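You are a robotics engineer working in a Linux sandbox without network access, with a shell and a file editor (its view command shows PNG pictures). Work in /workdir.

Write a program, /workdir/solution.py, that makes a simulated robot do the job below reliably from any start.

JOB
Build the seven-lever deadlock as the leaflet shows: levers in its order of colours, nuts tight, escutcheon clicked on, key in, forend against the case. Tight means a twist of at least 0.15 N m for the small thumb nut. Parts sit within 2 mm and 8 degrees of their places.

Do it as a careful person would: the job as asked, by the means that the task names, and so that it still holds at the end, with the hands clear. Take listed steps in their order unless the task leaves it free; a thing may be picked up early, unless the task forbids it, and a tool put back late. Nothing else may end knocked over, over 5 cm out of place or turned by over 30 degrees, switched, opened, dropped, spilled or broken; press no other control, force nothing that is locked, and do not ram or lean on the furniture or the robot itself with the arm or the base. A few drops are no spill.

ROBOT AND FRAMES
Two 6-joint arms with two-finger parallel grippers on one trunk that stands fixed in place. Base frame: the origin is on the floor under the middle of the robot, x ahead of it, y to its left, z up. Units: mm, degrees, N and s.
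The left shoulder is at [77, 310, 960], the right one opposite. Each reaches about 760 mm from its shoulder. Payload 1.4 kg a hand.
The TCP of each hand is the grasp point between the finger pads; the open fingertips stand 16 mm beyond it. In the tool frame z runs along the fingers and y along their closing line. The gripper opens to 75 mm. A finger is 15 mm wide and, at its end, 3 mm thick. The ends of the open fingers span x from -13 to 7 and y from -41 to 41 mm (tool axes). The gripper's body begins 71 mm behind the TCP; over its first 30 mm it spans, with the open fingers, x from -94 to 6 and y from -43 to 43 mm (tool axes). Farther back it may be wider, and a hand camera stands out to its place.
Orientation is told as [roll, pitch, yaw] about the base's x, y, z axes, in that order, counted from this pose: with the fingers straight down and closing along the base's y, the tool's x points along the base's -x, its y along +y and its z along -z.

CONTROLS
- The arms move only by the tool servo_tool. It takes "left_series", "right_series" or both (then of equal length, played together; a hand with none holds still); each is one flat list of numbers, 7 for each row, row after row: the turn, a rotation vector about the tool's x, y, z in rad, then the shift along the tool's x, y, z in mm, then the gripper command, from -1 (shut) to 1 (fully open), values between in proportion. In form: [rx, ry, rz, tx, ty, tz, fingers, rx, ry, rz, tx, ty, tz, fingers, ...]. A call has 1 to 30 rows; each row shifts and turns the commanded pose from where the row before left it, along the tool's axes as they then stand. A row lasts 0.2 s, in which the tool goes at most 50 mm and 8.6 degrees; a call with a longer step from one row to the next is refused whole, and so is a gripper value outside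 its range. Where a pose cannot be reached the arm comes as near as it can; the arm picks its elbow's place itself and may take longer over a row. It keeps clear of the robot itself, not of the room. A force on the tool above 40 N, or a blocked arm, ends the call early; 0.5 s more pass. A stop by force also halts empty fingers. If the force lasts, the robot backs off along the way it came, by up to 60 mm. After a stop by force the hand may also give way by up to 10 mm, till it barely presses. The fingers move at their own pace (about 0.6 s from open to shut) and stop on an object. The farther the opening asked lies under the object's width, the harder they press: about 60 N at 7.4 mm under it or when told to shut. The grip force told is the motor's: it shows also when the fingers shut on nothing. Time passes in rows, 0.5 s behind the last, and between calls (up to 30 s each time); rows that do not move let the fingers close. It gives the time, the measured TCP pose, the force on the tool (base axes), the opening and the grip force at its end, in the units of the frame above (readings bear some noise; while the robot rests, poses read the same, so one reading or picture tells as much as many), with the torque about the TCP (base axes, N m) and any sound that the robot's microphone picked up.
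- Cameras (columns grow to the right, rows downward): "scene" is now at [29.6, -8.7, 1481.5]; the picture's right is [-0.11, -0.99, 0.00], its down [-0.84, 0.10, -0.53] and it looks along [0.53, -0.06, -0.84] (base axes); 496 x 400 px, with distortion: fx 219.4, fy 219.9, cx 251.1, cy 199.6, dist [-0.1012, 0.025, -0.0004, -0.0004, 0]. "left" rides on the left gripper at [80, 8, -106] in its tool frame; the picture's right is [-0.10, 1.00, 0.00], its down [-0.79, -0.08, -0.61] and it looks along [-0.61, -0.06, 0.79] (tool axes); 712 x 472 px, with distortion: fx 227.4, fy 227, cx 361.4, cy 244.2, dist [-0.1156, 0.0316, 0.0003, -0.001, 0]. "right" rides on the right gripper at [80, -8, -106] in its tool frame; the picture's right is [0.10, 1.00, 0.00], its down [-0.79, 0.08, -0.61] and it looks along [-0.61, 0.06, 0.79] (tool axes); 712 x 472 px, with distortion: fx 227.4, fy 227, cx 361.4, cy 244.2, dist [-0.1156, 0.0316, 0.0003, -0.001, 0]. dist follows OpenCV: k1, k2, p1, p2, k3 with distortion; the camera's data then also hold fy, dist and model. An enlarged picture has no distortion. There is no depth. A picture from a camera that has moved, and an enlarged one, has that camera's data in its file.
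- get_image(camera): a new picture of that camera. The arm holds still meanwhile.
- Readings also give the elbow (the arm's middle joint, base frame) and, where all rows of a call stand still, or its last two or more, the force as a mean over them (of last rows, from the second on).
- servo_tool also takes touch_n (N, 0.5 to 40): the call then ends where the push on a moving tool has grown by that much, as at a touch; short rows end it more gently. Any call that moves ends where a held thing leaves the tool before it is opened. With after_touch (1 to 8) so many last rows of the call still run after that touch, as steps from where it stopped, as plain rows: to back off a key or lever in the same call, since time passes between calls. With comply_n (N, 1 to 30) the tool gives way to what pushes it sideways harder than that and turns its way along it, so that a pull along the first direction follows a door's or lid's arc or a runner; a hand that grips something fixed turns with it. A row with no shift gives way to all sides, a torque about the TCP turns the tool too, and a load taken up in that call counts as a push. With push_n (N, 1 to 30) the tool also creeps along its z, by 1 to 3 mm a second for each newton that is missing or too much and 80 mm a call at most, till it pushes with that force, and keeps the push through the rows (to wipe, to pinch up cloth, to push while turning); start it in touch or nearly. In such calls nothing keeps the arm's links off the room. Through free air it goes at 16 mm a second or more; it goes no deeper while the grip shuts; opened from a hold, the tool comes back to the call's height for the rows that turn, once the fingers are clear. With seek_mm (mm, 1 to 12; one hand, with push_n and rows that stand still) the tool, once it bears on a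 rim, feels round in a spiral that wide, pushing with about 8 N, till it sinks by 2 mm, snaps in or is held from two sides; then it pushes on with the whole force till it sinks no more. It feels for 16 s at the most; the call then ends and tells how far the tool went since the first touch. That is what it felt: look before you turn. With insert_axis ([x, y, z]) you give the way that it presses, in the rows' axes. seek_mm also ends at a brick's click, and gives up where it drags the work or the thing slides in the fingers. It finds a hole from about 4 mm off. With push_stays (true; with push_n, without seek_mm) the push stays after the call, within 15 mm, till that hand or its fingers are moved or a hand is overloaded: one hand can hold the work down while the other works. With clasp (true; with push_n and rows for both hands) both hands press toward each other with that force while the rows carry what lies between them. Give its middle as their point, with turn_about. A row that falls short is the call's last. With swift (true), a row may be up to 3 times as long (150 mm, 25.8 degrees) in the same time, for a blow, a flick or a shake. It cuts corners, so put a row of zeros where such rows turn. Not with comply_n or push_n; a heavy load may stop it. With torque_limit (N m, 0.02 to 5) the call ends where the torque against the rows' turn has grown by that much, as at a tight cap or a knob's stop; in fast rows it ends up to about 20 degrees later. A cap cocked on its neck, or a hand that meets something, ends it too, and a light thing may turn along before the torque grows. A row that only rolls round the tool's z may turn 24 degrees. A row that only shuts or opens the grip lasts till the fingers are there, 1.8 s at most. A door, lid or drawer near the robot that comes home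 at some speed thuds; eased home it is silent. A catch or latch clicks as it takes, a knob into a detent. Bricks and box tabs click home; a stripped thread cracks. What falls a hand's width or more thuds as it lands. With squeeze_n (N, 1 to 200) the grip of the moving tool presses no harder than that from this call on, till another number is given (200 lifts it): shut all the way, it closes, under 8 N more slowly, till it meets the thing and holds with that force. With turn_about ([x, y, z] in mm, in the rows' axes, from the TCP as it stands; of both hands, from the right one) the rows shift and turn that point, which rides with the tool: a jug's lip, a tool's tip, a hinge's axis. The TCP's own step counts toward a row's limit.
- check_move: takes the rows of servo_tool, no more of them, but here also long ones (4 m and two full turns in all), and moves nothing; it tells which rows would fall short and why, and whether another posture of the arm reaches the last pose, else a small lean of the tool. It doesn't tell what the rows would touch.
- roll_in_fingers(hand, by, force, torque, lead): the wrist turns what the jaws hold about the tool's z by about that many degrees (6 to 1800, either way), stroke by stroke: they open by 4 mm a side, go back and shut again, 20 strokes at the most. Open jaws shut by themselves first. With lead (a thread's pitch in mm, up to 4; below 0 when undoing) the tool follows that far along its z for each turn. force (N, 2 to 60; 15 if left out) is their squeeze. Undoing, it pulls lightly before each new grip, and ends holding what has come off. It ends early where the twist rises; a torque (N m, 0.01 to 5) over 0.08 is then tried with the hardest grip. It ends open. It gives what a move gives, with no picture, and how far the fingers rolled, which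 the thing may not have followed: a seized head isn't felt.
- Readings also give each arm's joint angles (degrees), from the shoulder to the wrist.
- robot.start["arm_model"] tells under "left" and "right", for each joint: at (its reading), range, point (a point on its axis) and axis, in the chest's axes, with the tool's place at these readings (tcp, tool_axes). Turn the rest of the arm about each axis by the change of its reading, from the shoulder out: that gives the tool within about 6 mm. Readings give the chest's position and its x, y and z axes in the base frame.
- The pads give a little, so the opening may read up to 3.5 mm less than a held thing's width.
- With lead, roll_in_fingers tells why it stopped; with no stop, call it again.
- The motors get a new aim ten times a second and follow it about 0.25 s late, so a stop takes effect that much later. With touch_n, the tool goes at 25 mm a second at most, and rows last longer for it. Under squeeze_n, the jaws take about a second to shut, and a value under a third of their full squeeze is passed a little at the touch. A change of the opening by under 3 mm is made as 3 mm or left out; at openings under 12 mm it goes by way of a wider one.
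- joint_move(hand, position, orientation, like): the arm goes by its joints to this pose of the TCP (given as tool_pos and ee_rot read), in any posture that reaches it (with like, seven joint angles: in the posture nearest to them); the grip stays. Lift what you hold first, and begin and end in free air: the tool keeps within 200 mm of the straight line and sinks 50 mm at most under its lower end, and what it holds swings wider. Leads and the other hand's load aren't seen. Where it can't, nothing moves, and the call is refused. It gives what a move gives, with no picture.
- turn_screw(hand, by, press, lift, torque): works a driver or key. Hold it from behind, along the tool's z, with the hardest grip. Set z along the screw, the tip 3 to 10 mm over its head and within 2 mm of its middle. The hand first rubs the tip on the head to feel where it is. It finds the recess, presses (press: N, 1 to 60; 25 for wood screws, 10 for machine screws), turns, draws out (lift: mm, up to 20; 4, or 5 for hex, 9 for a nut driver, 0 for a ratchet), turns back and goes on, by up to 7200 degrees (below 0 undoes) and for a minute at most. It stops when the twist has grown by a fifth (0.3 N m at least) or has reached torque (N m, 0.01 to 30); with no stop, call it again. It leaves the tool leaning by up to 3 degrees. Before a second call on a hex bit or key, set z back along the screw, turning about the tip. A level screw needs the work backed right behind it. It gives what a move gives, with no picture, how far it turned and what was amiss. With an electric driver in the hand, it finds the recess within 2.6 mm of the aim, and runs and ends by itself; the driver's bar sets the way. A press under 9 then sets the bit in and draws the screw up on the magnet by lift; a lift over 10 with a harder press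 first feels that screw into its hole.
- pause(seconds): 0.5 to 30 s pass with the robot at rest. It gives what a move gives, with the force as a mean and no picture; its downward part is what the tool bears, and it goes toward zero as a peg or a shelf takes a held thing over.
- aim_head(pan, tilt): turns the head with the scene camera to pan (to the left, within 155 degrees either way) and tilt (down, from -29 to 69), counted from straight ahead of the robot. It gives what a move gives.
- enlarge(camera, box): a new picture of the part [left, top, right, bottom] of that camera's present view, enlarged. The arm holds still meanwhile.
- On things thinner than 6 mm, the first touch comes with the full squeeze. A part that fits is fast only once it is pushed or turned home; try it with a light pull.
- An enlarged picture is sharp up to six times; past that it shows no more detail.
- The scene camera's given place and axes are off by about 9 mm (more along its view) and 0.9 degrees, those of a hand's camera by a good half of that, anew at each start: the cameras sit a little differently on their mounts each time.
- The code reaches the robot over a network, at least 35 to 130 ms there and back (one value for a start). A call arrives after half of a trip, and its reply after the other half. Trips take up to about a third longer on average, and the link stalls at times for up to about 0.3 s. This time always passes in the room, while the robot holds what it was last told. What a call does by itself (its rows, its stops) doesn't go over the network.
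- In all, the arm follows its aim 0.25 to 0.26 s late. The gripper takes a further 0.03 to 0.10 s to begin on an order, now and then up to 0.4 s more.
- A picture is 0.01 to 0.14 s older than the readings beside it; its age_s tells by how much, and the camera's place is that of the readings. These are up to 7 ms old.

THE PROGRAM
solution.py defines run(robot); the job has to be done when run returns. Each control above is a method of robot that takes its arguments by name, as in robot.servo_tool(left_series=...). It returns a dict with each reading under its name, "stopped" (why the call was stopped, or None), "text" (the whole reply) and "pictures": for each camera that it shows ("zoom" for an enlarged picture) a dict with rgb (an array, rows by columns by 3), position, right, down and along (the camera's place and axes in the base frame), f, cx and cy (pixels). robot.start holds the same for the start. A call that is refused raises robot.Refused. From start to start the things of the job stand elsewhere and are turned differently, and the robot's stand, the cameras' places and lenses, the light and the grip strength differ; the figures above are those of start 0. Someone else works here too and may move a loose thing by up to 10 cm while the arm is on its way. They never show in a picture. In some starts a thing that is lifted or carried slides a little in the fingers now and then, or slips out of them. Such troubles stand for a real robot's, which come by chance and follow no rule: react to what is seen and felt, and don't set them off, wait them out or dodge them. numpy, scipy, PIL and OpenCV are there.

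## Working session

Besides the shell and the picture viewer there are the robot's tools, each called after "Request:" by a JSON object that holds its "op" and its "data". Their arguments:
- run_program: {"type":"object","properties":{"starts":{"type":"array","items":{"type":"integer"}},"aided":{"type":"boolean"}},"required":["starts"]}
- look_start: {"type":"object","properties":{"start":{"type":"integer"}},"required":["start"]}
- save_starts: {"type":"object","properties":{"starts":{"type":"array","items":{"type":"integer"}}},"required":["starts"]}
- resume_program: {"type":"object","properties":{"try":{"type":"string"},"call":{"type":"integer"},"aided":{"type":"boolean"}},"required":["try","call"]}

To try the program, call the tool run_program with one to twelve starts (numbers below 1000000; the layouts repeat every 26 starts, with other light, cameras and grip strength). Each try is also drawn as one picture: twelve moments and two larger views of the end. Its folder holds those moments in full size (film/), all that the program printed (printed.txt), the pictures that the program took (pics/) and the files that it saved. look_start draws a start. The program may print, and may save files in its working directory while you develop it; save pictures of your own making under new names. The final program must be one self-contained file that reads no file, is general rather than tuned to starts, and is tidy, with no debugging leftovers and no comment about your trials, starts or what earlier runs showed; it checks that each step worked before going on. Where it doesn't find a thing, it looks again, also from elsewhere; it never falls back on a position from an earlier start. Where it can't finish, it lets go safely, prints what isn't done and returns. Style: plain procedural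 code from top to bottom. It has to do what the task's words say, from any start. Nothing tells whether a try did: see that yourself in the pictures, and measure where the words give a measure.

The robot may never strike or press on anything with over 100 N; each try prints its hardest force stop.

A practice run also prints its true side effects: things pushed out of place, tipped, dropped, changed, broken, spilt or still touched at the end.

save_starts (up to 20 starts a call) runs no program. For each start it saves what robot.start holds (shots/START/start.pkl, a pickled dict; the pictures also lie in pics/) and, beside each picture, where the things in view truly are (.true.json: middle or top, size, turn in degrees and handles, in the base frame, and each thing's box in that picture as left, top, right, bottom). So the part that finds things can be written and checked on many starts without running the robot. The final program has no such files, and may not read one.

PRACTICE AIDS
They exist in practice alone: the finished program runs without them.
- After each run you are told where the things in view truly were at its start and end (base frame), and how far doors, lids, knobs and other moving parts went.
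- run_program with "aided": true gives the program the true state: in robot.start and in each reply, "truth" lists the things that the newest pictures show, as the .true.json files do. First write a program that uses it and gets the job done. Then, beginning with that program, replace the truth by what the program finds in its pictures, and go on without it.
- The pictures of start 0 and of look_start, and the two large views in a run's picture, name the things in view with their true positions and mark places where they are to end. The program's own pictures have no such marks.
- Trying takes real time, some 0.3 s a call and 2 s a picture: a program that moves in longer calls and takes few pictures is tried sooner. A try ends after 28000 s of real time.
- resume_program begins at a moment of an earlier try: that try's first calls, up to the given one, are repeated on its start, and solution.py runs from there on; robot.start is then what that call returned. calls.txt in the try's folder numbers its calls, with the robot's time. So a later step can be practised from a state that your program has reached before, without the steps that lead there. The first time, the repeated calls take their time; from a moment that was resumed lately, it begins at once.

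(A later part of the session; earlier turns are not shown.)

```bash
cd /workdir/dev; cat shape.py parts.py see.py; cat ed.py; cat sm.py lg.sh p1.py p2.py
```

```text
import numpy as np
from kin import *

# ---------------------------------------------------------------- solid shapes
# A shape is a dict: "quads" (its faces, for hiding), "ends" (its edges), "sides" (the two face normals at each edge).


def circle(x, y, d, n=24, turn=0.0):
    a = np.radians(turn) + np.arange(n) * 2 * np.pi / n
    return np.stack([x + d / 2 * np.cos(a), y + d / 2 * np.sin(a)], 1)


def rect(x0, x1, y0, y1, r=0.0):
    if not r:
        return np.array([(x0, y0), (x1, y0), (x1, y1), (x0, y1)], float)
    mids = ((x0 + r, y0 + r), (x1 - r, y0 + r), (x1 - r, y1 - r), (x0 + r, y1 - r))
    return np.concatenate([circle(x, y, 2 * r, 16, 180 + 90 * k)[:5] for k, (x, y) in enumerate(mids)])


def keyhole(y, d, width, end):
    """Outline of a keyhole: round at y, its slot reaching down to end."""
    a = np.arcsin(width / d)
    t = np.linspace(a, 2 * np.pi - a, 19) - np.pi / 2
    return np.vstack([np.stack([d / 2 * np.cos(t), y + d / 2 * np.sin(t)], 1), [(-width / 2, end), (width / 2, end)]])


def cap(rings, z, up):
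    """Cuts a flat face with holes into trapezoids."""
    a = np.concatenate(rings).astype(float)
    b = np.concatenate([np.roll(r, -1, 0) for r in rings])
    xs = np.unique(np.round(a[:, 0], 3))
    quads = []
    for x0, x1 in zip(xs[:-1], xs[1:]):
        k = (a[:, 0] > (x0 + x1) / 2) != (b[:, 0] > (x0 + x1) / 2)
        y = a[k, 1:] + (np.array([x0, x1]) - a[k, :1]) * (b[k, 1:] - a[k, 1:]) / (b[k, :1] - a[k, :1])
        y = y[np.argsort(y.sum(1))]
        for lo, hi in zip(y[0::2], y[1::2]):
            quads.append([(x0, lo[0], z), (x1, lo[1], z), (x1, hi[1] + 1e-4, z), (x0, hi[0] + 1e-4, z)][::up])
    return np.array(quads).reshape(-1, 4, 3)


def loft(levels, holes=(), foot=True):
    """A solid through the (height, outline) levels, with straight holes; foot: whether its lowest rim shows as an edge."""
    quads, ends, sides = [], [], []
    (z0, lowest), (z1, highest) = levels[0], levels[-1]
    for k, rings in enumerate([levels] + [[(z0, h), (z1, h)] for h in holes]):
        p = np.asarray(rings[0][1], float)
        way = 1 if (np.sum(p[:, 0] * np.roll(p[:, 1], -1) - p[:, 1] * np.roll(p[:, 0], -1)) > 0) == (k == 0) else -1
        rings = [np.c_[np.asarray(r, float)[::way], np.full(len(r), z)] for z, r in rings]
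        below = np.tile((0.0, 0.0, -1.0), (len(p), 1))
        for i, a in enumerate(rings):
            n = np.tile((0.0, 0.0, 1.0), (len(p), 1))
            if i + 1 < len(rings):
                b = rings[i + 1]
                n = np.cross(np.roll(b, -1, 0) - a, b - np.roll(a, -1, 0))
                n /= np.linalg.norm(n, axis=1, keepdims=True)
                quads.append(np.stack([a, np.roll(a, -1, 0), np.roll(b, -1, 0), b], 1))
                ends.append(np.stack([a, b], 1))
                sides.append(np.stack([n, np.roll(n, 1, 0)], 1))
            if i or foot:
                ends.append(np.stack([a, np.roll(a, -1, 0)], 1))
                sides.append(np.stack([n, below], 1))
            below = n
    quads += [cap([lowest, *holes], z0, -1), cap([highest, *holes], z1, 1)]
    return {"quads": np.concatenate(quads), "ends": np.concatenate(ends), "sides": np.concatenate(sides)}


def solid(outline, z0, z1, holes=(), foot=True):
    return loft([(z0, outline), (z1, outline)], holes, foot)


def block(x0, x1, y0, y1, z0, z1, foot=True):
    return solid(rect(x0, x1, y0, y1), z0, z1, foot=foot)


def pin(x, y, d, z0, z1, tip, taper):
    return loft([(z0, circle(x, y, d)), (z1 - taper, circle(x, y, d)), (z1, circle(x, y, tip))])


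def cushion(x0, x1, y0, y1, z0, z1, r):
    """A block with rounded edges."""
    steps = ((z0, 0), (z1 - r, 0), (z1 - 0.5 * r, 0.134 * r), (z1 - 0.134 * r, 0.5 * r), (z1, 0.95 * r))
    return loft([(z, rect(x0 + e, x1 - e, y0 + e, y1 - e, r - e)) for z, e in steps])


def join(*shapes):
    return {k: np.concatenate([s[k] for s in shapes]) for k in ("quads", "ends", "sides")}


def placed(shape, T):
    return {"quads": apply(T, shape["quads"]), "ends": apply(T, shape["ends"]), "sides": shape["sides"] @ T[:3, :3].T}


def plain(shape):
    """The shape as something that only hides what is behind it."""
    return {"quads": shape["quads"], "ends": shape["ends"][:0], "sides": shape["sides"][:0]}
from shape import *

# ---------------------------------------------------------------- the kit
# Each part's frame lies under its middle, with the axes that it has in the lock.
# The lock's frame lies on the table under the case: x runs toward the bolt, y toward the levers.
TABLE = 740.0
FLOOR, RIM, LEVER, TAIL, COVER = 25.0, 48.0, 2.62, 3.5, 4.0
PIVOT, POCKET, STUDS = (-32.0, 10.0), (-4.0, -15.0), ((-39.0, -17.0), (36.0, -16.0))
PIVOT_TOP, STUD_TOP = 51.4, 63.1
SHEET = rect(-210, 210, 0, 297)
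PANEL_X, PANEL_Y, PANEL_W, PANEL_H = -200.7, 8.6, 66.9, 86.0
BELLIES = ((1.2, 6.5), (2.1, 7.5), (2.9, 9.0), (3.6, 10.3), (4.3, 11.0))


def upright(shape):
    """Stands a shape that was drawn lying down on edge: its x, y and z become y, z and x."""
    return placed(shape, pose(R=[[0, 0, 1], [1, 0, 0], [0, 1, 0]]))


def case_shape():
    x, y = POCKET
    wall = [(-50, -29), (-47.24, -29), (-47.24, 26.24), (47.24, 26.24), (47.24, 23.57), (50, 23.57), (50, 29), (-50, 29)]
    return join(cushion(-65.9, 43.4, -51.27, 51.27, -0.5, 7.6, 2.15),
                *[solid(circle(-56.24, side * 41.12, 12, 6, -7.5), 7, 11.36) for side in (-1, 1)],
                block(-41.87, 31.84, -38.6, -29.35, 7, 28.9), block(-41.87, 31.84, 29.35, 38.6, 7, 28.9),
                block(-46, 37.5, -28.1, 28.1, 7, 21.8), block(-50, 50, -29, 29, 21.8, FLOOR),
                solid(wall, FLOOR, 47.6), block(-47.24, 47.24, -29, -26.24, FLOOR, 33.5), block(47.24, 50, -29, -3.4, FLOOR, 47.6),
                solid(rect(x - 10, x + 10, y - 11.1, y + 11.1), FLOOR, FLOOR + 3, [rect(x - 8.55, x + 8.55, y - 9.5, y + 9.5)]),
                pin(*PIVOT, 6, FLOOR, PIVOT_TOP, 4.16, 1.92), upright(pin(-16.8, 35.5, 4, 50, 59, 2.4, 1.6)),
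                *[solid(circle(*stud, 9.07), FLOOR, RIM) for stud in STUDS], *[pin(*stud, 5, RIM, STUD_TOP, 3, 1.2) for stud in STUDS])


def lever_shape(cut):
    depth, half = BELLIES[cut]
    belly = [(5 + half * t, -12 + depth * (1 - t * t)) for t in np.linspace(-1, 1, 7)]
    edge = [(-31, 5.8), (-31, -5.8), (-25, -9), (-14, -12), *belly, (30, -12), (31, -10.5), (31, 9), (27, 12), (-14, 12), (-25, 9)]
    low, high = 0.95 * (cut - 2) - 2, 0.95 * (cut - 2) + 2
    gate = [(3.8, -4), (9.6, -4), (9.6, low), (14, low), (14, -4), (19.8, -4), (19.8, 4), (14, 4), (14, high), (9.6, high), (9.6, 4), (3.8, 4)]
    return solid(edge, 0, LEVER, [circle(-23, 0, 6.5), gate])


def slide_shape():
    tail = [(-53.5, -10), (-22.6, -10), (-22.6, -6), (-12.3, -6), (-12.3, -10), (22.75, -10), (22.75, 10), (-53.5, 10)]
    stump = [(z, rect(-5.5 - r, -5.5 + r, -r, r)) for z, r in ((TAIL, 2.43), (20.8, 2.43), (22.4, 1.45))]
    return join(solid(tail, 0, TAIL, [rect(-49, -35.45, -3.5, 3.5)]), loft(stump), block(22.75, 53.5, -12.85, 12.85, 0, 13.3))


def cover_shape():
    x, y = POCKET
    holes = [circle(*PIVOT, 6.6), rect(x - 7.4, x + 7.4, y - 9.85, y + 9.85), *[circle(*stud, 5.8) for stud in STUDS]]
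    return solid(rect(-50, 50, -29, 29, 2), 0, COVER, holes)


def key_shape():
    bow = circle(0, 0, 2, 32) * (12.8, 11) + (0, 59)
    return join(solid(circle(0, 0, 5.5), 0, 48), block(-1.2, 1.2, -9.5, -2.5, 1, 20), solid(circle(0, 0, 7.9), 38, 39.5),
                upright(solid(bow, -1.85, 1.85, [circle(0, 62.6, 7.6)])))


def forend_shape():
    holes = [rect(-3.5, 23.5, 6, 21.5), circle(-17, 17, 6.2), circle(-37, 17, 4.8), circle(37, 17, 4.8)]
    return upright(solid(rect(-44, 44, 0, 34, 3), -2, 2, holes))


def leaflet_shape():
    """The leaflet's sheet, in its own plane, with the lines between its panels."""
    xs, ys = PANEL_X + PANEL_W * np.arange(7), PANEL_Y + PANEL_H * np.arange(4)
    lines = [[(xs[0], y), (xs[-1], y)] for y in ys] + [[(x, ys[int(k in (3, 5))]), (x, ys[-1])] for k, x in enumerate(xs)]
    lines += list(zip(SHEET, np.roll(SHEET, -1, 0)))
    strips = [np.c_[rect(-210, 210, y, y + 9), np.full(4, -0.5)] for y in range(0, 297, 9)]
    return {"quads": np.array(strips), "ends": np.pad(np.array(lines), ((0, 0), (0, 0), (0, 1))),
            "sides": np.tile([(0, 0, 1.0), (0, 0, -1.0)], (len(lines), 1, 1))}


def finger_shape():
    levels = ((-48, -66, 6.5, 1.5, 23), (-32, -46, 6.5, 1.0, 16.2), (-10.6, -27.8, 6.5, 0.2, 7.2), (7, -12.9, 6.5, 0, 3.85),
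              (15.16, -5.6, 6.16, 0, 2.5), (16, -3.05, 5, 0.64, 2.3))
    return loft([(z, rect(back, front, inner, outer)) for z, back, front, inner, outer in levels], foot=False)


def fingers(opening):
    """Both fingers in the tool's frame."""
    one = placed(SHAPES["finger"], flat(y=opening / 2))
    other = placed(one, np.diag([1.0, -1, 1, 1]))
    return {**join(one, {**other, "quads": other["quads"][:, ::-1]}), "crease": -2}


SHAPES = {
    "case": case_shape(),
    "leaflet": leaflet_shape(),
    "guide": solid(rect(-8.11, 8.11, -9.12, 9.12, 2), 0, 22.5, [keyhole(3.52, 6.56, 3.3, -7)]),
    "slide": slide_shape(),
    "lever": lever_shape(2),
    "cover": cover_shape(),
    "nut": join(loft([(2.75, circle(0, 0, 20.3, 48)), (11, circle(0, 0, 19.95, 48))], [circle(0, 0, 5.4)]), solid(circle(0, 0, 12), 0, 2.75)),
    "escutcheon": join(solid(rect(-10.8, 10.8, -13.3, 13.3, 6.7), 4, 12, [keyhole(3.4, 6.55, 3.3, -7.2)]), block(-7, 7, -9, 9, 0, 4)),
    "key": key_shape(),
    "forend": forend_shape(),
    "finger": finger_shape(),
}
# What some of the parts rest on at first, in the part's frame, and how high it holds them.
STANDS = {
    "lever": (18.0, plain(join(block(-29, 29, -31, 31, -18, -8), block(-20, -14, -31, 31, -8, 0), block(14, 20, -31, 31, -8, 0)))),
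    "cover": (18.0, join(block(-35, 35, -27, 27, -18, -8), block(-35, 35, -17.9, -12.1, -8, 0), block(-35, 35, 12.1, 17.9, -8, 0))),
    "key": (6.0, block(-30, 30, -31.5, 24.5, -6, 21.7)),
    "forend": (6.0, block(-22, 22, -52, 52, -6, 7.8)),
}
# Flat outlines by which each kind is searched for on the whole top.
MARKS = {
    "case": SHAPES["case"],
    "guide": solid(rect(-8, 8, -9, 9, 2), 21.5, 22, [keyhole(3.5, 6.5, 3.3, -7)]),
    "slide": solid(rect(-53.5, 22.75, -10, 10), 3, TAIL, [rect(-49, -35.5, -3.5, 3.5)]),
    "lever": SHAPES["lever"],
    "cover": STANDS["cover"][1],
    "nut": solid(circle(0, 0, 20), 10.5, 11, [circle(0, 0, 5.4)]),
    "escutcheon": solid(rect(-10.8, 10.8, -13.3, 13.3, 6.7), 11.5, 12, [keyhole(3.4, 6.55, 3.3, -7.2)]),
    "key": block(-30, 30, -31.5, 24.5, 21.2, 21.7),
    "forend": block(-22, 22, -52, 52, 7.3, 7.8),
}
# The trunk that carries the arms, and the head's mast.
TRUNK_X, TRUNK_Z = 166.0, 893.0
ROBOT = plain(join(block(-100, TRUNK_X, -410, 410, 800, TRUNK_Z), block(-100, 70, -50, 50, 893, 1300)))
import cv2
import numpy as np
from kin import *
from shape import *

# ---------------------------------------------------------------- fitting shapes to pictures
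# A view is an enlarged picture with its pinhole data, its edge gradients and the camera's pose as read.


def gradients(tone, sigma):
    """The colour gradients' products xx, xy and yy, in units of the picture's noise."""
    g = cv2.GaussianBlur(tone, (0, 0), sigma)
    gx, gy = (cv2.Sobel(g, cv2.CV_32F, i, 1 - i, ksize=3, scale=sigma / 8) for i in (1, 0))
    tensor = np.stack([np.einsum("ijk,ijk->ij", a, b) for a, b in ((gx, gx), (gx, gy), (gy, gy))], 2)
    noise = np.sqrt(np.median(tensor[::3, ::3, 0] + tensor[::3, ::3, 2]))
    return tensor / np.float32(0.008 + 2 * noise) ** 2


def camera_pose(pic):
    u, _, vt = np.linalg.svd(np.stack([pic["right"], pic["down"], pic["along"]], 1))
    return pose(pic["position"], u @ vt)


def make_view(pic):
    tone = np.log(pic["rgb"].astype(np.float32) + 25.0)
    return {"rgb": pic["rgb"], "tone": tone, "fine": gradients(tone, 1.0), "coarse": gradients(tone, 1.8),
            "f": pic["f"], "c": np.array([pic["cx"], pic["cy"]]), "size": np.array(tone.shape[1::-1]), "pose": camera_pose(pic)}


def pixels(view, P):
    return P[..., :2] / np.maximum(P[..., 2:], 1e-3) * view["f"] + view["c"]


def hidden(P, quads, slack=0.3):
    """Which of the points (camera frame) lie behind one of the faces."""
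    n = np.cross(quads[:, 2] - quads[:, 0], quads[:, 3] - quads[:, 1])
    d = np.einsum("ij,ij->i", n, quads[:, 0])
    uv = quads[..., :2] / np.maximum(quads[..., 2:], 1e-3)
    at = P[:, :2] / P[:, 2:]
    keep = (d < 0) & (uv.max(1) > at.min(0)).all(1) & (uv.min(1) < at.max(0)).all(1)
    quads, n, d = quads[keep], n[keep], d[keep]
    walls = np.cross(quads, np.roll(quads, -1, 1))
    near = P * (1 - slack / np.linalg.norm(P, axis=1, keepdims=True))
    i, j = np.nonzero((P @ walls[:, 0].T <= 0) & (P @ walls[:, 2].T <= 0))
    hit = (np.einsum("ikj,ij->ik", walls[j][:, 1::2], P[i]) <= 0).all(1) & (np.einsum("ij,ij->i", near[i], n[j]) < d[j])
    out = np.zeros(len(P), bool)
    out[i[hit]] = True
    return out


def outline(view, shape, T, screens=None, step=4.0, margin=3.0):
    """Points along the shape's edges that show in the view: edge numbers and fractions along them."""
    ends, sides = apply(T, shape["ends"]), shape["sides"] @ T[:3, :3].T
    ray = ends.mean(1)
    facing = -np.einsum("ijk,ik->ij", sides, ray / np.linalg.norm(ray, axis=1, keepdims=True))
    sharp = np.einsum("ij,ij->i", sides[:, 0], sides[:, 1]) < shape.get("crease", 0.8)
    shown = (facing.max(1) > 0) & (sharp | (facing.min(1) <= 0)) & (ends[..., 2].min(1) > 15)
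    length = np.linalg.norm(np.diff(pixels(view, ends), axis=1)[:, 0], axis=1) * shown
    total = np.cumsum(length)
    at = np.arange(step / 2, total[-1], step)
    edge = np.searchsorted(total, at)
    part = 1 - (total[edge] - at) / length[edge]
    P = ends[edge, 0] + part[:, None] * (ends[edge, 1] - ends[edge, 0])
    uv = pixels(view, P)
    keep = ((uv > margin) & (uv < view["size"] - 1 - margin)).all(1)
    edge, part, P = edge[keep], part[keep], P[keep]
    if len(P):
        quads = apply(T, shape["quads"])
        keep = ~hidden(P, quads if screens is None else np.concatenate([quads, screens]))
        edge, part = edge[keep], part[keep]
    return edge, part


def edge_points(shape, edge, part):
    a, b = shape["ends"][edge, 0], shape["ends"][edge, 1]
    return a + part[:, None] * (b - a), (b - a) / np.linalg.norm(b - a, axis=1, keepdims=True)


def project_edges(view, T, X, along):
    """Camera points, pixels and picture normals of edge points."""
    P = apply(T, X)
    uv = pixels(view, P)
    t = pixels(view, P + 0.05 * along @ T[:3, :3].T) - uv
    t /= np.maximum(np.linalg.norm(t, axis=1, keepdims=True), 1e-9)
    return P, uv, np.stack([-t[:, 1], t[:, 0]], 1)


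def across(tensor, nx, ny):
    """Strength of the picture's edges that run square to the normal."""
    return np.sqrt(np.maximum((tensor[..., 0] - tensor[..., 2]) * (nx * nx - ny * ny) + 4 * tensor[..., 1] * nx * ny, 0))


def nearest_edges(view, uv, n, reach):
    """For each point, the offset along its normal to the likeliest edge, and that edge's weight."""
    s = np.arange(-np.ceil(2.5 * reach) - 1, np.ceil(2.5 * reach) + 1.5)
    at = (uv[:, None] + s[None, :, None] * n[:, None]).astype(np.float32)
    e = across(cv2.remap(view["coarse" if reach > 3 else "fine"], at[..., 0], at[..., 1], cv2.INTER_LINEAR), n[:, :1], n[:, 1:])
    left, mid, right = e[:, :-2], e[:, 1:-1], e[:, 2:]
    off = s[1:-1] + np.clip(0.5 * (left - right) / np.minimum(left - 2 * mid + right, -1e-6), -0.5, 0.5)
    weight = mid ** 2 / (mid ** 2 + 2.0) * ((mid > left) & (mid >= right) & (mid > 0.5)) * np.exp(-0.5 * (off / reach) ** 2)
    best = weight.argmax(1)[:, None]
    return np.take_along_axis(off, best, 1)[:, 0], np.take_along_axis(weight, best, 1)[:, 0]


def edge_jacobian(view, T, P, n, centre):
    """Change of each point's offset with a turn (degrees, about centre) and a shift of the shape, in its own axes."""
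    g = np.c_[n, -np.einsum("ij,ij->i", n, P[:, :2] / P[:, 2:])] * view["f"] / P[:, 2:] @ T[:3, :3]
    return np.c_[np.radians(np.cross(apply(inv(T), P) - centre, g)), g]


def refine(view, shape, T, prior, spread, screens=None, reaches=(6, 4, 2.5, 1.5, 1.0)):
    """Moves the shape's pose T (camera frame) onto the picture's edges.

    spread: how far it may be from prior, as turns about and shifts along the shape's axes.
    Gives the pose and the share of its outline that was found.
    """
    centre = (shape["ends"].min((0, 1)) + shape["ends"].max((0, 1))) / 2
    stiff = 1 / np.asarray(spread, float) ** 2
    score = 0.0
    for k, reach in enumerate(reaches):
        if k % 2 == 0:
            X, along = edge_points(shape, *outline(view, shape, T, screens))
        if len(X) < 20:
            return T, 0.0
        for _ in range(3):
            P, uv, n = project_edges(view, T, X, along)
            off, w = nearest_edges(view, uv, n, reach)
            J = edge_jacobian(view, T, P, n, centre)
            score = w.mean()
            w = w / (12 * reach ** 2)
            D = inv(T) @ prior
            pull = np.r_[rotvec(D[:3, :3]), apply(D, centre) - centre]
            d = np.linalg.solve(J.T @ (J * w[:, None]) + np.diag(stiff), J.T @ (w * off) + stiff * pull)
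            R = rot(d[:3])
            T = T @ pose(centre - R @ centre + d[3:], R)
    return T, score


def plane_edges(view, F, half, cell):
    """For 12 directions, how well an edge shows at each cell of the picture laid onto the xy plane of F."""
    K = np.array([[view["f"], 0, view["c"][0]], [0, view["f"], view["c"][1]], [0, 0, 1]])
    H = K @ F[:3, [0, 1, 3]] @ np.array([[cell / 2, 0, -half[0] * cell], [0, cell / 2, -half[1] * cell], [0, 0, 1]])
    size, flags = (4 * int(half[0]) + 2, 4 * int(half[1]) + 2), cv2.WARP_INVERSE_MAP | cv2.INTER_LINEAR
    tensor = gradients(cv2.warpPerspective(view["tone"], H, size, flags=flags, borderMode=cv2.BORDER_REFLECT), 1.0)
    tensor *= cv2.warpPerspective(np.ones(view["tone"].shape[:2], np.float32), H, size, flags=flags)[..., None]
    maps = []
    for a in np.arange(12) * np.pi / 12:
        e = across(tensor, np.float32(np.cos(a)), np.float32(np.sin(a))) ** 2
        e = cv2.dilate(e / (e + 3), np.ones((3, 3), np.uint8))[::2, ::2]
        maps.append(e - 0.6 * cv2.blur(e, (9, 9)))
    return maps


def scan(view, shape, guess, radius, turn, screens=None, count=3):
    """The likeliest poses of a shape that is slid in its xy plane by up to radius and turned in it by up to turn."""
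    X, _ = edge_points(shape, *outline(view, shape, guess, screens, margin=-1e4))
    if len(X) < 12:
        return []
    F = guess @ flat(z=np.median(X[:, 2]))
    eye = inv(F)[:3, 3]
    cell = 2.8 * F[2, 3] / view["f"]
    step = np.degrees(2.5 * cell / np.linalg.norm(X[:, :2], axis=1).max())
    n = int(np.ceil(turn / step - 0.5))
    yaws = np.arange(-n, n + 1) * turn / (n + 0.5)
    patterns = []
    for yaw in yaws:
        T = guess @ flat(yaw=yaw)
        X, along = edge_points(shape, *outline(view, shape, T, screens, step=6.0, margin=-1e4))
        a, b = (apply(inv(F) @ T, p) - eye for p in (X, X + 0.05 * along))
        a, b = (eye[:2] - p[:, :2] * eye[2] / p[:, 2:] for p in (a, b))
        way = np.round(np.arctan2(b[:, 0] - a[:, 0], a[:, 1] - b[:, 1]) / np.pi * 12).astype(int) % 12
        patterns.append(np.c_[way, np.clip(np.round(a / cell), -400, 400).astype(int)])
    r = np.ceil(np.ones(2) * radius / cell).astype(int)
    pad = np.abs(np.concatenate(patterns)[:, 1:]).max(0)
    maps = plane_edges(view, F, r + pad, cell)
    found = []
    for yaw, pattern in zip(yaws, patterns):
        total = np.zeros(2 * r[::-1] + 1, np.float32)
        for k, u, v in pattern + (0, *pad):
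            total += maps[k][v:v + 2 * r[1] + 1, u:u + 2 * r[0] + 1]
        for _ in range(count):
            _, top, _, (u, v) = cv2.minMaxLoc(total)
            found.append((top / max(len(pattern), 1), u, v, yaw))
            total[max(v - 3, 0):v + 4, max(u - 3, 0):u + 4] = -1e9
    best = []
    for _, u, v, yaw in sorted(found, reverse=True):
        if len(best) < count and all(max(abs(u - a), abs(v - b)) > 3 or abs(wrap(yaw - c)) > 2.5 * step for a, b, c in best):
            best.append((u, v, yaw))
    return [guess @ flat((u - r[0]) * cell, (v - r[1]) * cell, 0, yaw) for u, v, yaw in best]


def search(view, shape, guess, radius, turn, spread, screens=None, count=3):
    """The best fit of the shape near the guess, and its score."""
    fits = [refine(view, shape, T, T, spread, screens) for T in scan(view, shape, guess, radius, turn, screens, count)]
    return max(fits, key=lambda fit: fit[1], default=(guess, 0.0))
def sub(f,a,b,n=1):
    s=open(f).read(); assert a in s,(f,a[:60]); open(f,'w').write(s.replace(a,b,n))
def between(f,a,b,new):
    s=open(f).read(); i=s.index(a); j=s.index(b,i) if b else len(s); open(f,'w').write(s[:i]+new+s[j:])
import sys,glob,re
# sm.py RUN [starts]: one line a part
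for r in sorted(glob.glob(f'/workdir/runs/{int(sys.argv[1]):03d}_start*')):
    if len(sys.argv)>2 and r.split('start')[-1] not in sys.argv[2:]: continue
    print('==',r.split('/')[-1],end=''); cur=None; cnt={}
    def fl():
        global cnt
        if cnt: print(' '+' '.join(f'{k}{v}' for k,v in cnt.items()),end=''); cnt={}
    for l in open(r+'/log.txt'):
        w=l.split()
        if len(w)<4 or not w[0].isdigit():
            if 'Error' in l or 'Stuck' in l or 'Refused' in l or 'full.py' in l: fl(); print('\n   '+l.strip()[-110:],end='')
            continue
        k=w[3]; rest=' '.join(w[4:])
        if k=='plan': fl(); print(f"\n{w[0]:>3} {w[2]} {w[4][:3]} {w[5][0]}{'' if w[-1]=='None' else ' STAGE'}",end='')
        elif k=='locate': s=re.findall(r'\(([^)]*)\)',rest)[0]; print(' L'+s.replace('0.','.').replace(' ','/'),end='')
        elif k in('peck','sink','height','nip','run'): cnt[k[0]]=cnt.get(k[0],0)+1
        elif k=='seated': fl(); print(' ='+' '.join(w[5:]).replace('0.','.'),end='')
        elif k in('lock','in','at','gripped','CHECKPOINT','before','nut','pressed','stroke','press','poke','poked'): pass
        else: fl(); print(f" <{w[0]} {k} {rest[:90]}>",end='')
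    fl(); print()
#!/bin/bash
# lg.sh RUN [grep -v pattern]
f=$(ls -d /workdir/runs/*${1/_/_start})/log.txt
grep -vE "${2:- lock | in hand }" $f | cut -d' ' -f1,3- | cut -c1-${3:-130}
import pickle,sys,time,numpy as np,full as F
from full import S,SimpleNamespace as NS
np.set_printoptions(precision=1,suppress=True,linewidth=200)
S.arms={s:NS(usual=np.zeros(6)) for s in F.SIGN}
L=pickle.load(open('layouts.pkl','rb'))
NM={'deadlock slide':'slide','key guide':'guide','keyhole escutcheon':'escutcheon','deadlock lever':'lever','small thumb nut':'nut','deadlock cover':'cover','deadlock key':'key','deadlock forend':'forend'}
for n in map(int,sys.argv[1:]):
    cx,cy=L[n]['case'] if n!=18 else (541,-100)
    S.things=[NS(kind='case',shape=F.SHAPES['case'],stand=None,built=True,pose=F.flat(cx,cy,740,-90))]; S.stands=[]; S.held=None; S.working=None
    for t in L[n]['things']:
        k=NM.get(t['name'])
        if k: S.things.append(NS(kind=k,shape=F.SHAPES[k],stand=F.STANDS[k][1] if k in F.STANDS else None,built=False,pose=F.flat(*t['centre'][:2],t['foot_top_z'][0],t['yaw']),colour=np.zeros(3)))
    S.colours=np.zeros((7,3)); o=[]; t0=time.time()
    for t in F.build_order():
        p=F.plan_for(t)
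        if p is None: o.append(t.kind[:3]+f':NONE{t.pose[:2,3]}')
        else:
            z=p.grip.pose[:3,:3]; c=p.here+(p.there if p.spot is None else 0); o+=[f"{t.kind[:3]}:{p.side[0]}{c:.0f}"+('S' if p.spot is not None else '')]*bool(c>9 or p.spot is not None); S.working=p.side
        if t.stand is not None: S.stands.append(F.placed(t.stand,t.pose))
        t.pose=t.seat; t.stand=None; t.built=True
    print(n,*o,f'{time.time()-t0:.0f}s')
import pickle,sys,time,numpy as np,full as F
from full import S,SimpleNamespace as NS
np.set_printoptions(precision=1,suppress=True,linewidth=200)
S.arms={s:NS(usual=np.zeros(6)) for s in F.SIGN}
L=pickle.load(open('layouts.pkl','rb'))
NM={'deadlock slide':'slide','key guide':'guide','keyhole escutcheon':'escutcheon','deadlock lever':'lever','small thumb nut':'nut','deadlock cover':'cover','deadlock key':'key','deadlock forend':'forend'}
def setup(n):
    cx,cy=L[n]['case']
    S.things=[NS(kind='case',shape=F.SHAPES['case'],stand=None,built=True,pose=F.flat(cx,cy,740,-90))]; S.stands=[]; S.held=None; S.working=None
    for t in L[n]['things']:
        k=NM.get(t['name'])
        if k: S.things.append(NS(kind=k,shape=F.SHAPES[k],stand=F.STANDS[k][1] if k in F.STANDS else None,built=False,pose=F.flat(*t['centre'][:2],t['foot_top_z'][0],t['yaw']),colour=np.zeros(3)))
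    S.colours=np.zeros((7,3)); return F.build_order()
def done(t):
    if t.stand is not None: S.stands.append(F.placed(t.stand,t.pose))
    t.pose=t.seat; t.stand=None; t.built=True
if __name__=='__main__':
  for n in range(20):
    O=setup(n)
    for t in O[:-1]: done(t)
    t=O[-1]; maps=(F.height_maps(),F.height_maps(t)); out=[]
    for side in F.SIGN:
      for yaw in (90,-90):
        a=b=c=''
        for lean in range(-80,81,10):
            G=F.pose(R=F.rot((0,0,yaw))@F.FINGERS_DOWN@F.rot((0,lean,0)))@F.flat(-.4,0,-10); G=F.shifted(G,(0,-40,18-F.apply(G,F.TIP_CORNERS)[:,2].min()))
            g=NS(pose=G,width=4); p=F.pick_cost(side,g,t.pose,maps)[0]<np.inf; s=F.seat_cost(side,g,t,maps[1])[0]<np.inf
            rp=F.reach_cost(side,[t.pose@G])<np.inf; rs=F.reach_cost(side,[t.seat@G])<np.inf
            a+='P' if p else '-' if rp else '.'; b+='S' if s else '-' if rs else '.'
        if yaw==90: out.append(a+' '+b)
    print(f'{n:2}',*out,t.pose[:2,3],L[n]['case'][0].round(),sep='  ')
```

```bash
cd /workdir; ls runs | tail -30; for r in runs/026_start*; do echo == $r; awk '/plan escutcheon/{f=1} /CHECKPOINT escutcheon/{f=0} f' $r/log.txt | grep -vE ' lock | in hand | locate | at grip' | cut -d' ' -f1,3- | cut -c1-170; done
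```

```text
010_start3
011_start1
011_start4
012_start4
013_start4
014_start4
015_start4
016_start4
017_start4
018_start4
019_start4
020_start4
021_start4
022_start4
023_start0
023_start4
024_start0
024_start4
024_start5
025_start0
025_start4
026_start1
026_start10
026_start12
026_start5
026_start6
026_start7
026_start8
026_start9
027_start11
== runs/026_start1
529 v118 plan escutcheon right [0.0 0.4 23.0|127.3 -127.3 -0.0] 0.00 0.00 39.60 None
537 v119 gripped 21.10 21.60
543 v122 peck 0 -1.08 [1.1 -3.3 2.9|0.2 -0.8 0.4]
545 v123 peck 1 -1.23 [-0.7 2.2 2.8|0.6 -0.2 -0.1]
547 v124 peck 2 -1.66 [-0.3 -0.4 2.3|0.1 0.0 0.1]
548 v124 press [ -0.  -0. -14.] (-0.20 -0.60 12.50) [ 1.2 -0.9 -5.9] 0
550 v125 pressed 14 0 (1.15 1.80)
551 v125 press [ -0.  -0. -21.] (-0.60 1.10 18.90) [-0.4  0.7 -5.8] 0
553 v126 pressed 21 0 (0.60 1.89)
554 v126 press [ -0.  -0. -29.] (-0.50 -0.40 26.70) [-0.7 -1.8 -8.6] 0
556 v127 pressed 29 0 (2.57 2.14)
560 v129 peck 0 1.85 [1.2 -2.2 5.9|-0.0 -0.3 0.1]
562 v130 peck 1 -0.95 [-1.1 0.9 3.1|0.1 -0.3 0.0]
564 v131 peck 2 -0.93 [0.2 -0.2 3.1|0.2 0.1 -0.0]
565 v131 press [ -0.  -0. -14.] (-0.10 2.50 14.70) [-0.3 -0.3 -3.6] 0
567 v132 pressed 14 0 (2.97 1.71)
568 v132 press [ -0.  -0. -21.] (-0.90 -1.30 19.70) [-1.4 -0.2 -5.9] 0
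570 v133 pressed 21 0 (5.55 6.07)
571 v133 press [ -0.  -0. -29.] (-1.40 1.30 26.60) [ -1.8  -2.  -12.5] 0
573 v134 pressed 29 0 (2.80 4.08)
577 v136 peck 0 1.96 [-1.7 -1.1 6.0|0.1 -0.3 0.3]
579 v137 peck 1 -1.67 [0.1 -0.2 2.3|0.1 -0.4 -0.2]
580 v137 press [ -0.  -0. -14.] (-1.90 -0.70 14.00) [-0.5 -0.1 -3.2] 0
582 v138 pressed 14 0 (0.04 0.86)
583 v138 press [ -0.  -0. -21.] (-2.00 -1.20 20.00) [-1.  -0.6 -6.3] 0
585 v139 pressed 21 0 (0.07 1.02)
586 v139 press [ -0.  -0. -29.] (0.20 0.90 28.10) [-2.  -2.1 -9.5] 0
588 v140 pressed 29 0 (2.55 3.12)
592 v142 peck 0 -1.51 [0.4 -2.1 2.5|-0.0 -0.3 0.3]
594 v143 peck 1 -1.39 [-0.9 -0.8 2.6|-0.1 -0.6 0.1]
596 v144 peck 2 -3.86 [-0.3 0.5 0.1|-0.1 0.1 0.1]
597 v144 press [ -0.  -0. -14.] (-1.80 -0.10 15.30) [-0.6  0.  -4.4] 0
599 v145 pressed 14 0 (0.11 0.82)
600 v145 press [ -0.  -0. -21.] (0.20 0.80 21.20) [-0.9 -0.4 -6.4] 0
602 v146 pressed 21 0 (0.34 0.84)
603 v146 press [ -0.  -0. -29.] (-2.70 1.20 28.30) [-1.3 -0.3 -8.4] 0
605 v147 pressed 29 0 (0.11 0.98)
Traceback recent call last):
 File "/workdir/dev/harness.py", line 61, in run
   try: f(robot)
        ~^^^^^^^
 File "solution.py", line 7, in run
   F.install(t); save(t.kind)
   ~~~~~~~~~^^^
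 File "/workdir/dev/full.py", line 1537, in install
   put_in(side, thing, plan.grip.width)
   ~~~~~~^^^^^^^^^^^^^^^^^^^^^^^^^^^^^^
 File "/workdir/dev/full.py", line 1519, in put_in
   raise Stuck(f"the {thing.kind} does not go in")
full.Stuck: escutcheon does not go in
== runs/026_start10
== runs/026_start12
534 v118 plan escutcheon right [3.7 -0.0 23.7|-176.1 0.0 37.4] 2.12 0.00 44.60 None
540 v119 gripped 26.20 26.60
547 v122 peck 0 -1.24 [-1.4 -2.7 2.8|0.1 0.5 0.5]
549 v123 peck 1 -1.09 [0.9 -0.2 2.9|0.2 0.3 -0.1]
551 v124 peck 2 -1.35 [0.8 0.3 2.7|-0.1 0.1 -0.0]
553 v125 peck 3 -3.43 [-1.2 0.6 0.6|-0.0 0.2 0.2]
554 v125 ! servo_tool None heard: snap
554 v125 press [ -0.  -0. -14.] (-0.50 -0.10 13.20) [-1.7 -1.  -5.2] 1
556 v126 pressed 14 1 (-0.81 0.89)
556 v126 before release 0 (-0.81 0.89)
561 v127 seated escutcheon 0.73 0.73 [-0.0 0.3 -0.2|0.2 0.8 0.3]
== runs/026_start5
== runs/026_start6
== runs/026_start7
== runs/026_start8
== runs/026_start9
```

```bash
cd /workdir; for r in runs/026_start12 runs/026_start6; do echo == $r; awk '/plan nut/{f=1} /plan escutcheon/{f=0} f' $r/log.txt | grep -vE ' lock | in hand | locate | at grip| nut 0' | cut -d' ' -f1,3- | cut -c1-150; done
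```

```text
== runs/026_start12
300 v90 plan nut right [-3.7 0.0 19.7|0.0 156.0 0.0] 1.12 0.00 38.50 None
308 v91 gripped 19.60 20.50
314 v94 peck 0 -0.07 [-0.6 2.3 11.0|-0.2 0.2 0.3]
316 v95 peck 1 -6.24 [-0.2 0.1 4.9|0.1 0.4 -0.1]
316 v95 before release 5.00 (4.86 0.21)
321 v96 CHECKPOINT nut real 865
321 v96 stroke left 25 [460.0 85.4 811.0|118.7 -135.3 -0.0]
324 v97 height 5.72 (6.00)
335 v98 height 5.20 (8.00)
346 v99 height 4.18 (9.00)
355 v100 height 3.91 (9.00)
368 v101 height 2.13 (11.00)
380 v102 height 1.52 (12.00)
389 v103 height 1.02 (28.00)
398 v104 height 0.95 (26.00)
401 v104 nip -43.64 0.21 0.18 19.40 (3.00)
408 v104 nip -42.94 0.29 0.28 19.10 (2.00)
411 v104 CHECKPOINT tight real 1130
411 v104 plan nut right [0.2 0.3 19.0|90.0 -155.9 -0.0] 0.00 0.20 38.50 None
417 v105 gripped 19.70 20.50
424 v108 peck 0 3.45 [-1.7 -1.6 14.5|-0.3 0.5 0.4]
426 v109 peck 1 -6.97 [0.1 0.9 4.1|0.2 0.3 -0.3]
426 v109 before release 5.00 (4.13 0.91)
431 v110 CHECKPOINT nut real 1173
431 v110 stroke right 25 [462.3 8.5 811.7|-159.8 66.2 21.0]
434 v111 height 4.72 (2.00 -82.00)
447 v112 height 4.00 (2.00 -78.00)
459 v113 height 3.39 (2.00 -76.00)
473 v114 height 2.55 (2.00 -76.00)
482 v115 height 1.69 (2.00 -76.00)
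494 v116 height 1.21 (2.00 -75.00)
507 v117 height 0.37 (2.00 -74.00)
519 v118 height 0.19 (2.00 -81.00)
524 v118 nip -42.79 0.38 0.33 19.40 (2.00 -98.00)
531 v118 nip -43.28 0.28 0.18 19.40 (2.00 -102.00)
534 v118 CHECKPOINT tight real 1477
== runs/026_start6
326 v87 plan nut right [-3.7 0.0 19.7|0.0 156.0 0.0] 1.12 0.00 38.50 None
333 v88 gripped 19.50 20.50
339 v91 peck 0 1.52 [-1.3 1.0 12.6|-0.0 0.0 0.3]
341 v92 peck 1 -0.90 [0.3 0.2 10.2|0.1 0.1 -0.0]
343 v93 peck 2 -4.42 [-0.9 -0.1 6.7|0.4 -0.4 0.2]
344 v93 sink 0 6.68 4.52 0.40 (-0.90 1.10 2.20)
344 v93 before release 5.00 (4.52 0.40)
349 v94 CHECKPOINT nut real 889
349 v94 stroke right 20 [527.5 -25.3 810.1|-115.4 88.5 47.8]
351 v95 height 5.09 (149.00)
364 v96 height 4.58 (-135.00)
376 v97 height 4.27 (-57.00)
386 v98 height 3.18 (18.00)
398 v99 height 3.16 (99.00)
411 v100 height 2.19 (173.00)
423 v101 height 1.43 (-111.00)
438 v102 height 0.90 (-29.00)
449 v103 height 0.32 (169.00)
459 v104 height 0.35 (165.00)
464 v104 nip -44.05 0.16 0.18 19.50 (142.00)
469 v104 nip -44.00 0.15 0.44 19.50 (140.00)
476 v104 nip -43.92 0.19 0.21 19.50 (139.00)
482 v104 nip -43.84 0.25 0.21 19.50 (138.00)
489 v104 nip -44.49 0.08 0.21 19.50 (137.00)
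495 v104 nip -44.34 0.09 0.16 19.50 (136.00)
503 v104 nip -44.99 -0.11 0.08 19.50 (134.00)
509 v104 nip -44.22 0.11 0.15 19.20 (133.00)
517 v104 nip -44.35 0.04 0.14 19.20 (133.00)
522 v104 nip -44.11 0.12 0.27 19.20 (132.00)
527 v104 nip -44.38 0.08 0.19 19.50 (130.00)
534 v104 nip -44.07 0.18 0.19 19.50 (129.00)
Traceback recent call last):
 File "/workdir/dev/harness.py", line 61, in run
   try: f(robot)
        ~^^^^^^^
 File "solution.py", line 8, in run
   if t.kind=='nut': F.tighten(t); save('tight')
                     ~~~~~~~~~^^^
 File "/workdir/dev/full.py", line 1640, in tighten
   raise Stuck("a nut does not come tight")
full.Stuck: nut does not come tight
```

```bash
cd /workdir; grep -h " seated " runs/026_start*/log.txt runs/025_start*/log.txt runs/024_start*/log.txt | cut -d' ' -f5- | python3 -c "
import sys,re,numpy as np,collections
d=collections.defaultdict(list)
for l in sys.stdin:
    w=l.split()[0]; d[w].append([float(x) for x in re.findall(r'-?\d+\.\d+',l)])
np.set_printoptions(precision=2,suppress=True,linewidth=200)
for k,v in d.items():
    v=np.array(v); print(k,len(v)); print('  min',v.min(0)); print('  med',np.median(v,0)); print('  max',v.max(0))
    if k=='lever': print('  p5 ',np.percentile(v,5,axis=0)); print('  p95',np.percentile(v,95,axis=0))
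"
```

```text
guide 11
  min [ 0.79  0.78 -0.4  -0.8  -0.   -0.3  -0.5  -0.5 ]
  med [ 0.87  0.86  0.1  -0.6   1.1   0.3   0.    0.1 ]
  max [0.91 0.89 0.8  0.5  2.1  0.8  0.7  0.3 ]
slide 10
  min [ 0.76  0.76  0.3  -0.4   0.   -0.3  -0.6  -0.1 ]
  med [0.85 0.85 0.4  0.05 0.4  0.3  0.1  0.  ]
  max [0.88 0.88 0.7  0.4  1.5  0.7  0.3  0.3 ]
lever 55
  min [ 0.52  0.52 -0.4  -0.7  -0.2  -0.4  -0.8  -0.5 ]
  med [ 0.78  0.77  0.3  -0.1   0.2   0.4   0.1   0.1 ]
  max [0.87 0.87 0.4  1.   0.9  1.   0.9  1.2 ]
  p5  [ 0.6   0.6  -0.13 -0.5  -0.03 -0.16 -0.36 -0.4 ]
  p95 [0.86 0.86 0.3  0.43 0.66 0.93 0.4  0.83]
cover 9
  min [ 0.44  0.44 -0.9  -0.3  -1.5  -0.4  -0.2  -1.  ]
  med [ 0.52  0.52 -0.3   0.   -0.3   0.4  -0.1   0.  ]
  max [0.65 0.65 0.2  0.6  0.3  0.9  0.9  0.3 ]
nut 12
  min [ 0.59  0.11 -1.5  -0.8   4.7  -0.5  -0.2   0.  ]
  med [ 0.7   0.31 -0.75 -0.05  6.1  -0.3   0.    0.  ]
  max [ 0.89  0.63 -0.1   0.2   8.    0.    0.7   0.  ]
escutcheon 1
  min [ 0.73  0.73 -0.    0.3  -0.2   0.2   0.8   0.3 ]
  med [ 0.73  0.73  0.    0.3  -0.2   0.2   0.8   0.3 ]
  max [ 0.73  0.73 -0.    0.3  -0.2   0.2   0.8   0.3 ]
key 1
  min [ 0.55  0.55  0.4  -0.6  -0.3  -0.4  -0.1  -0.6 ]
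  med [ 0.55  0.55  0.4  -0.6  -0.3  -0.4  -0.1  -0.6 ]
  max [ 0.55  0.55  0.4  -0.6  -0.3  -0.4  -0.1  -0.6 ]
forend 3
  min [ 0.57  0.23  0.1  -0.2  -0.5  -0.3  -0.9  -3.2 ]
  med [ 0.8  0.8  0.2 -0.1 -0.3 -0.2 -0.1  0. ]
  max [ 0.84  0.84  8.3  -0.1   0.    0.2   0.   -0.  ]
```

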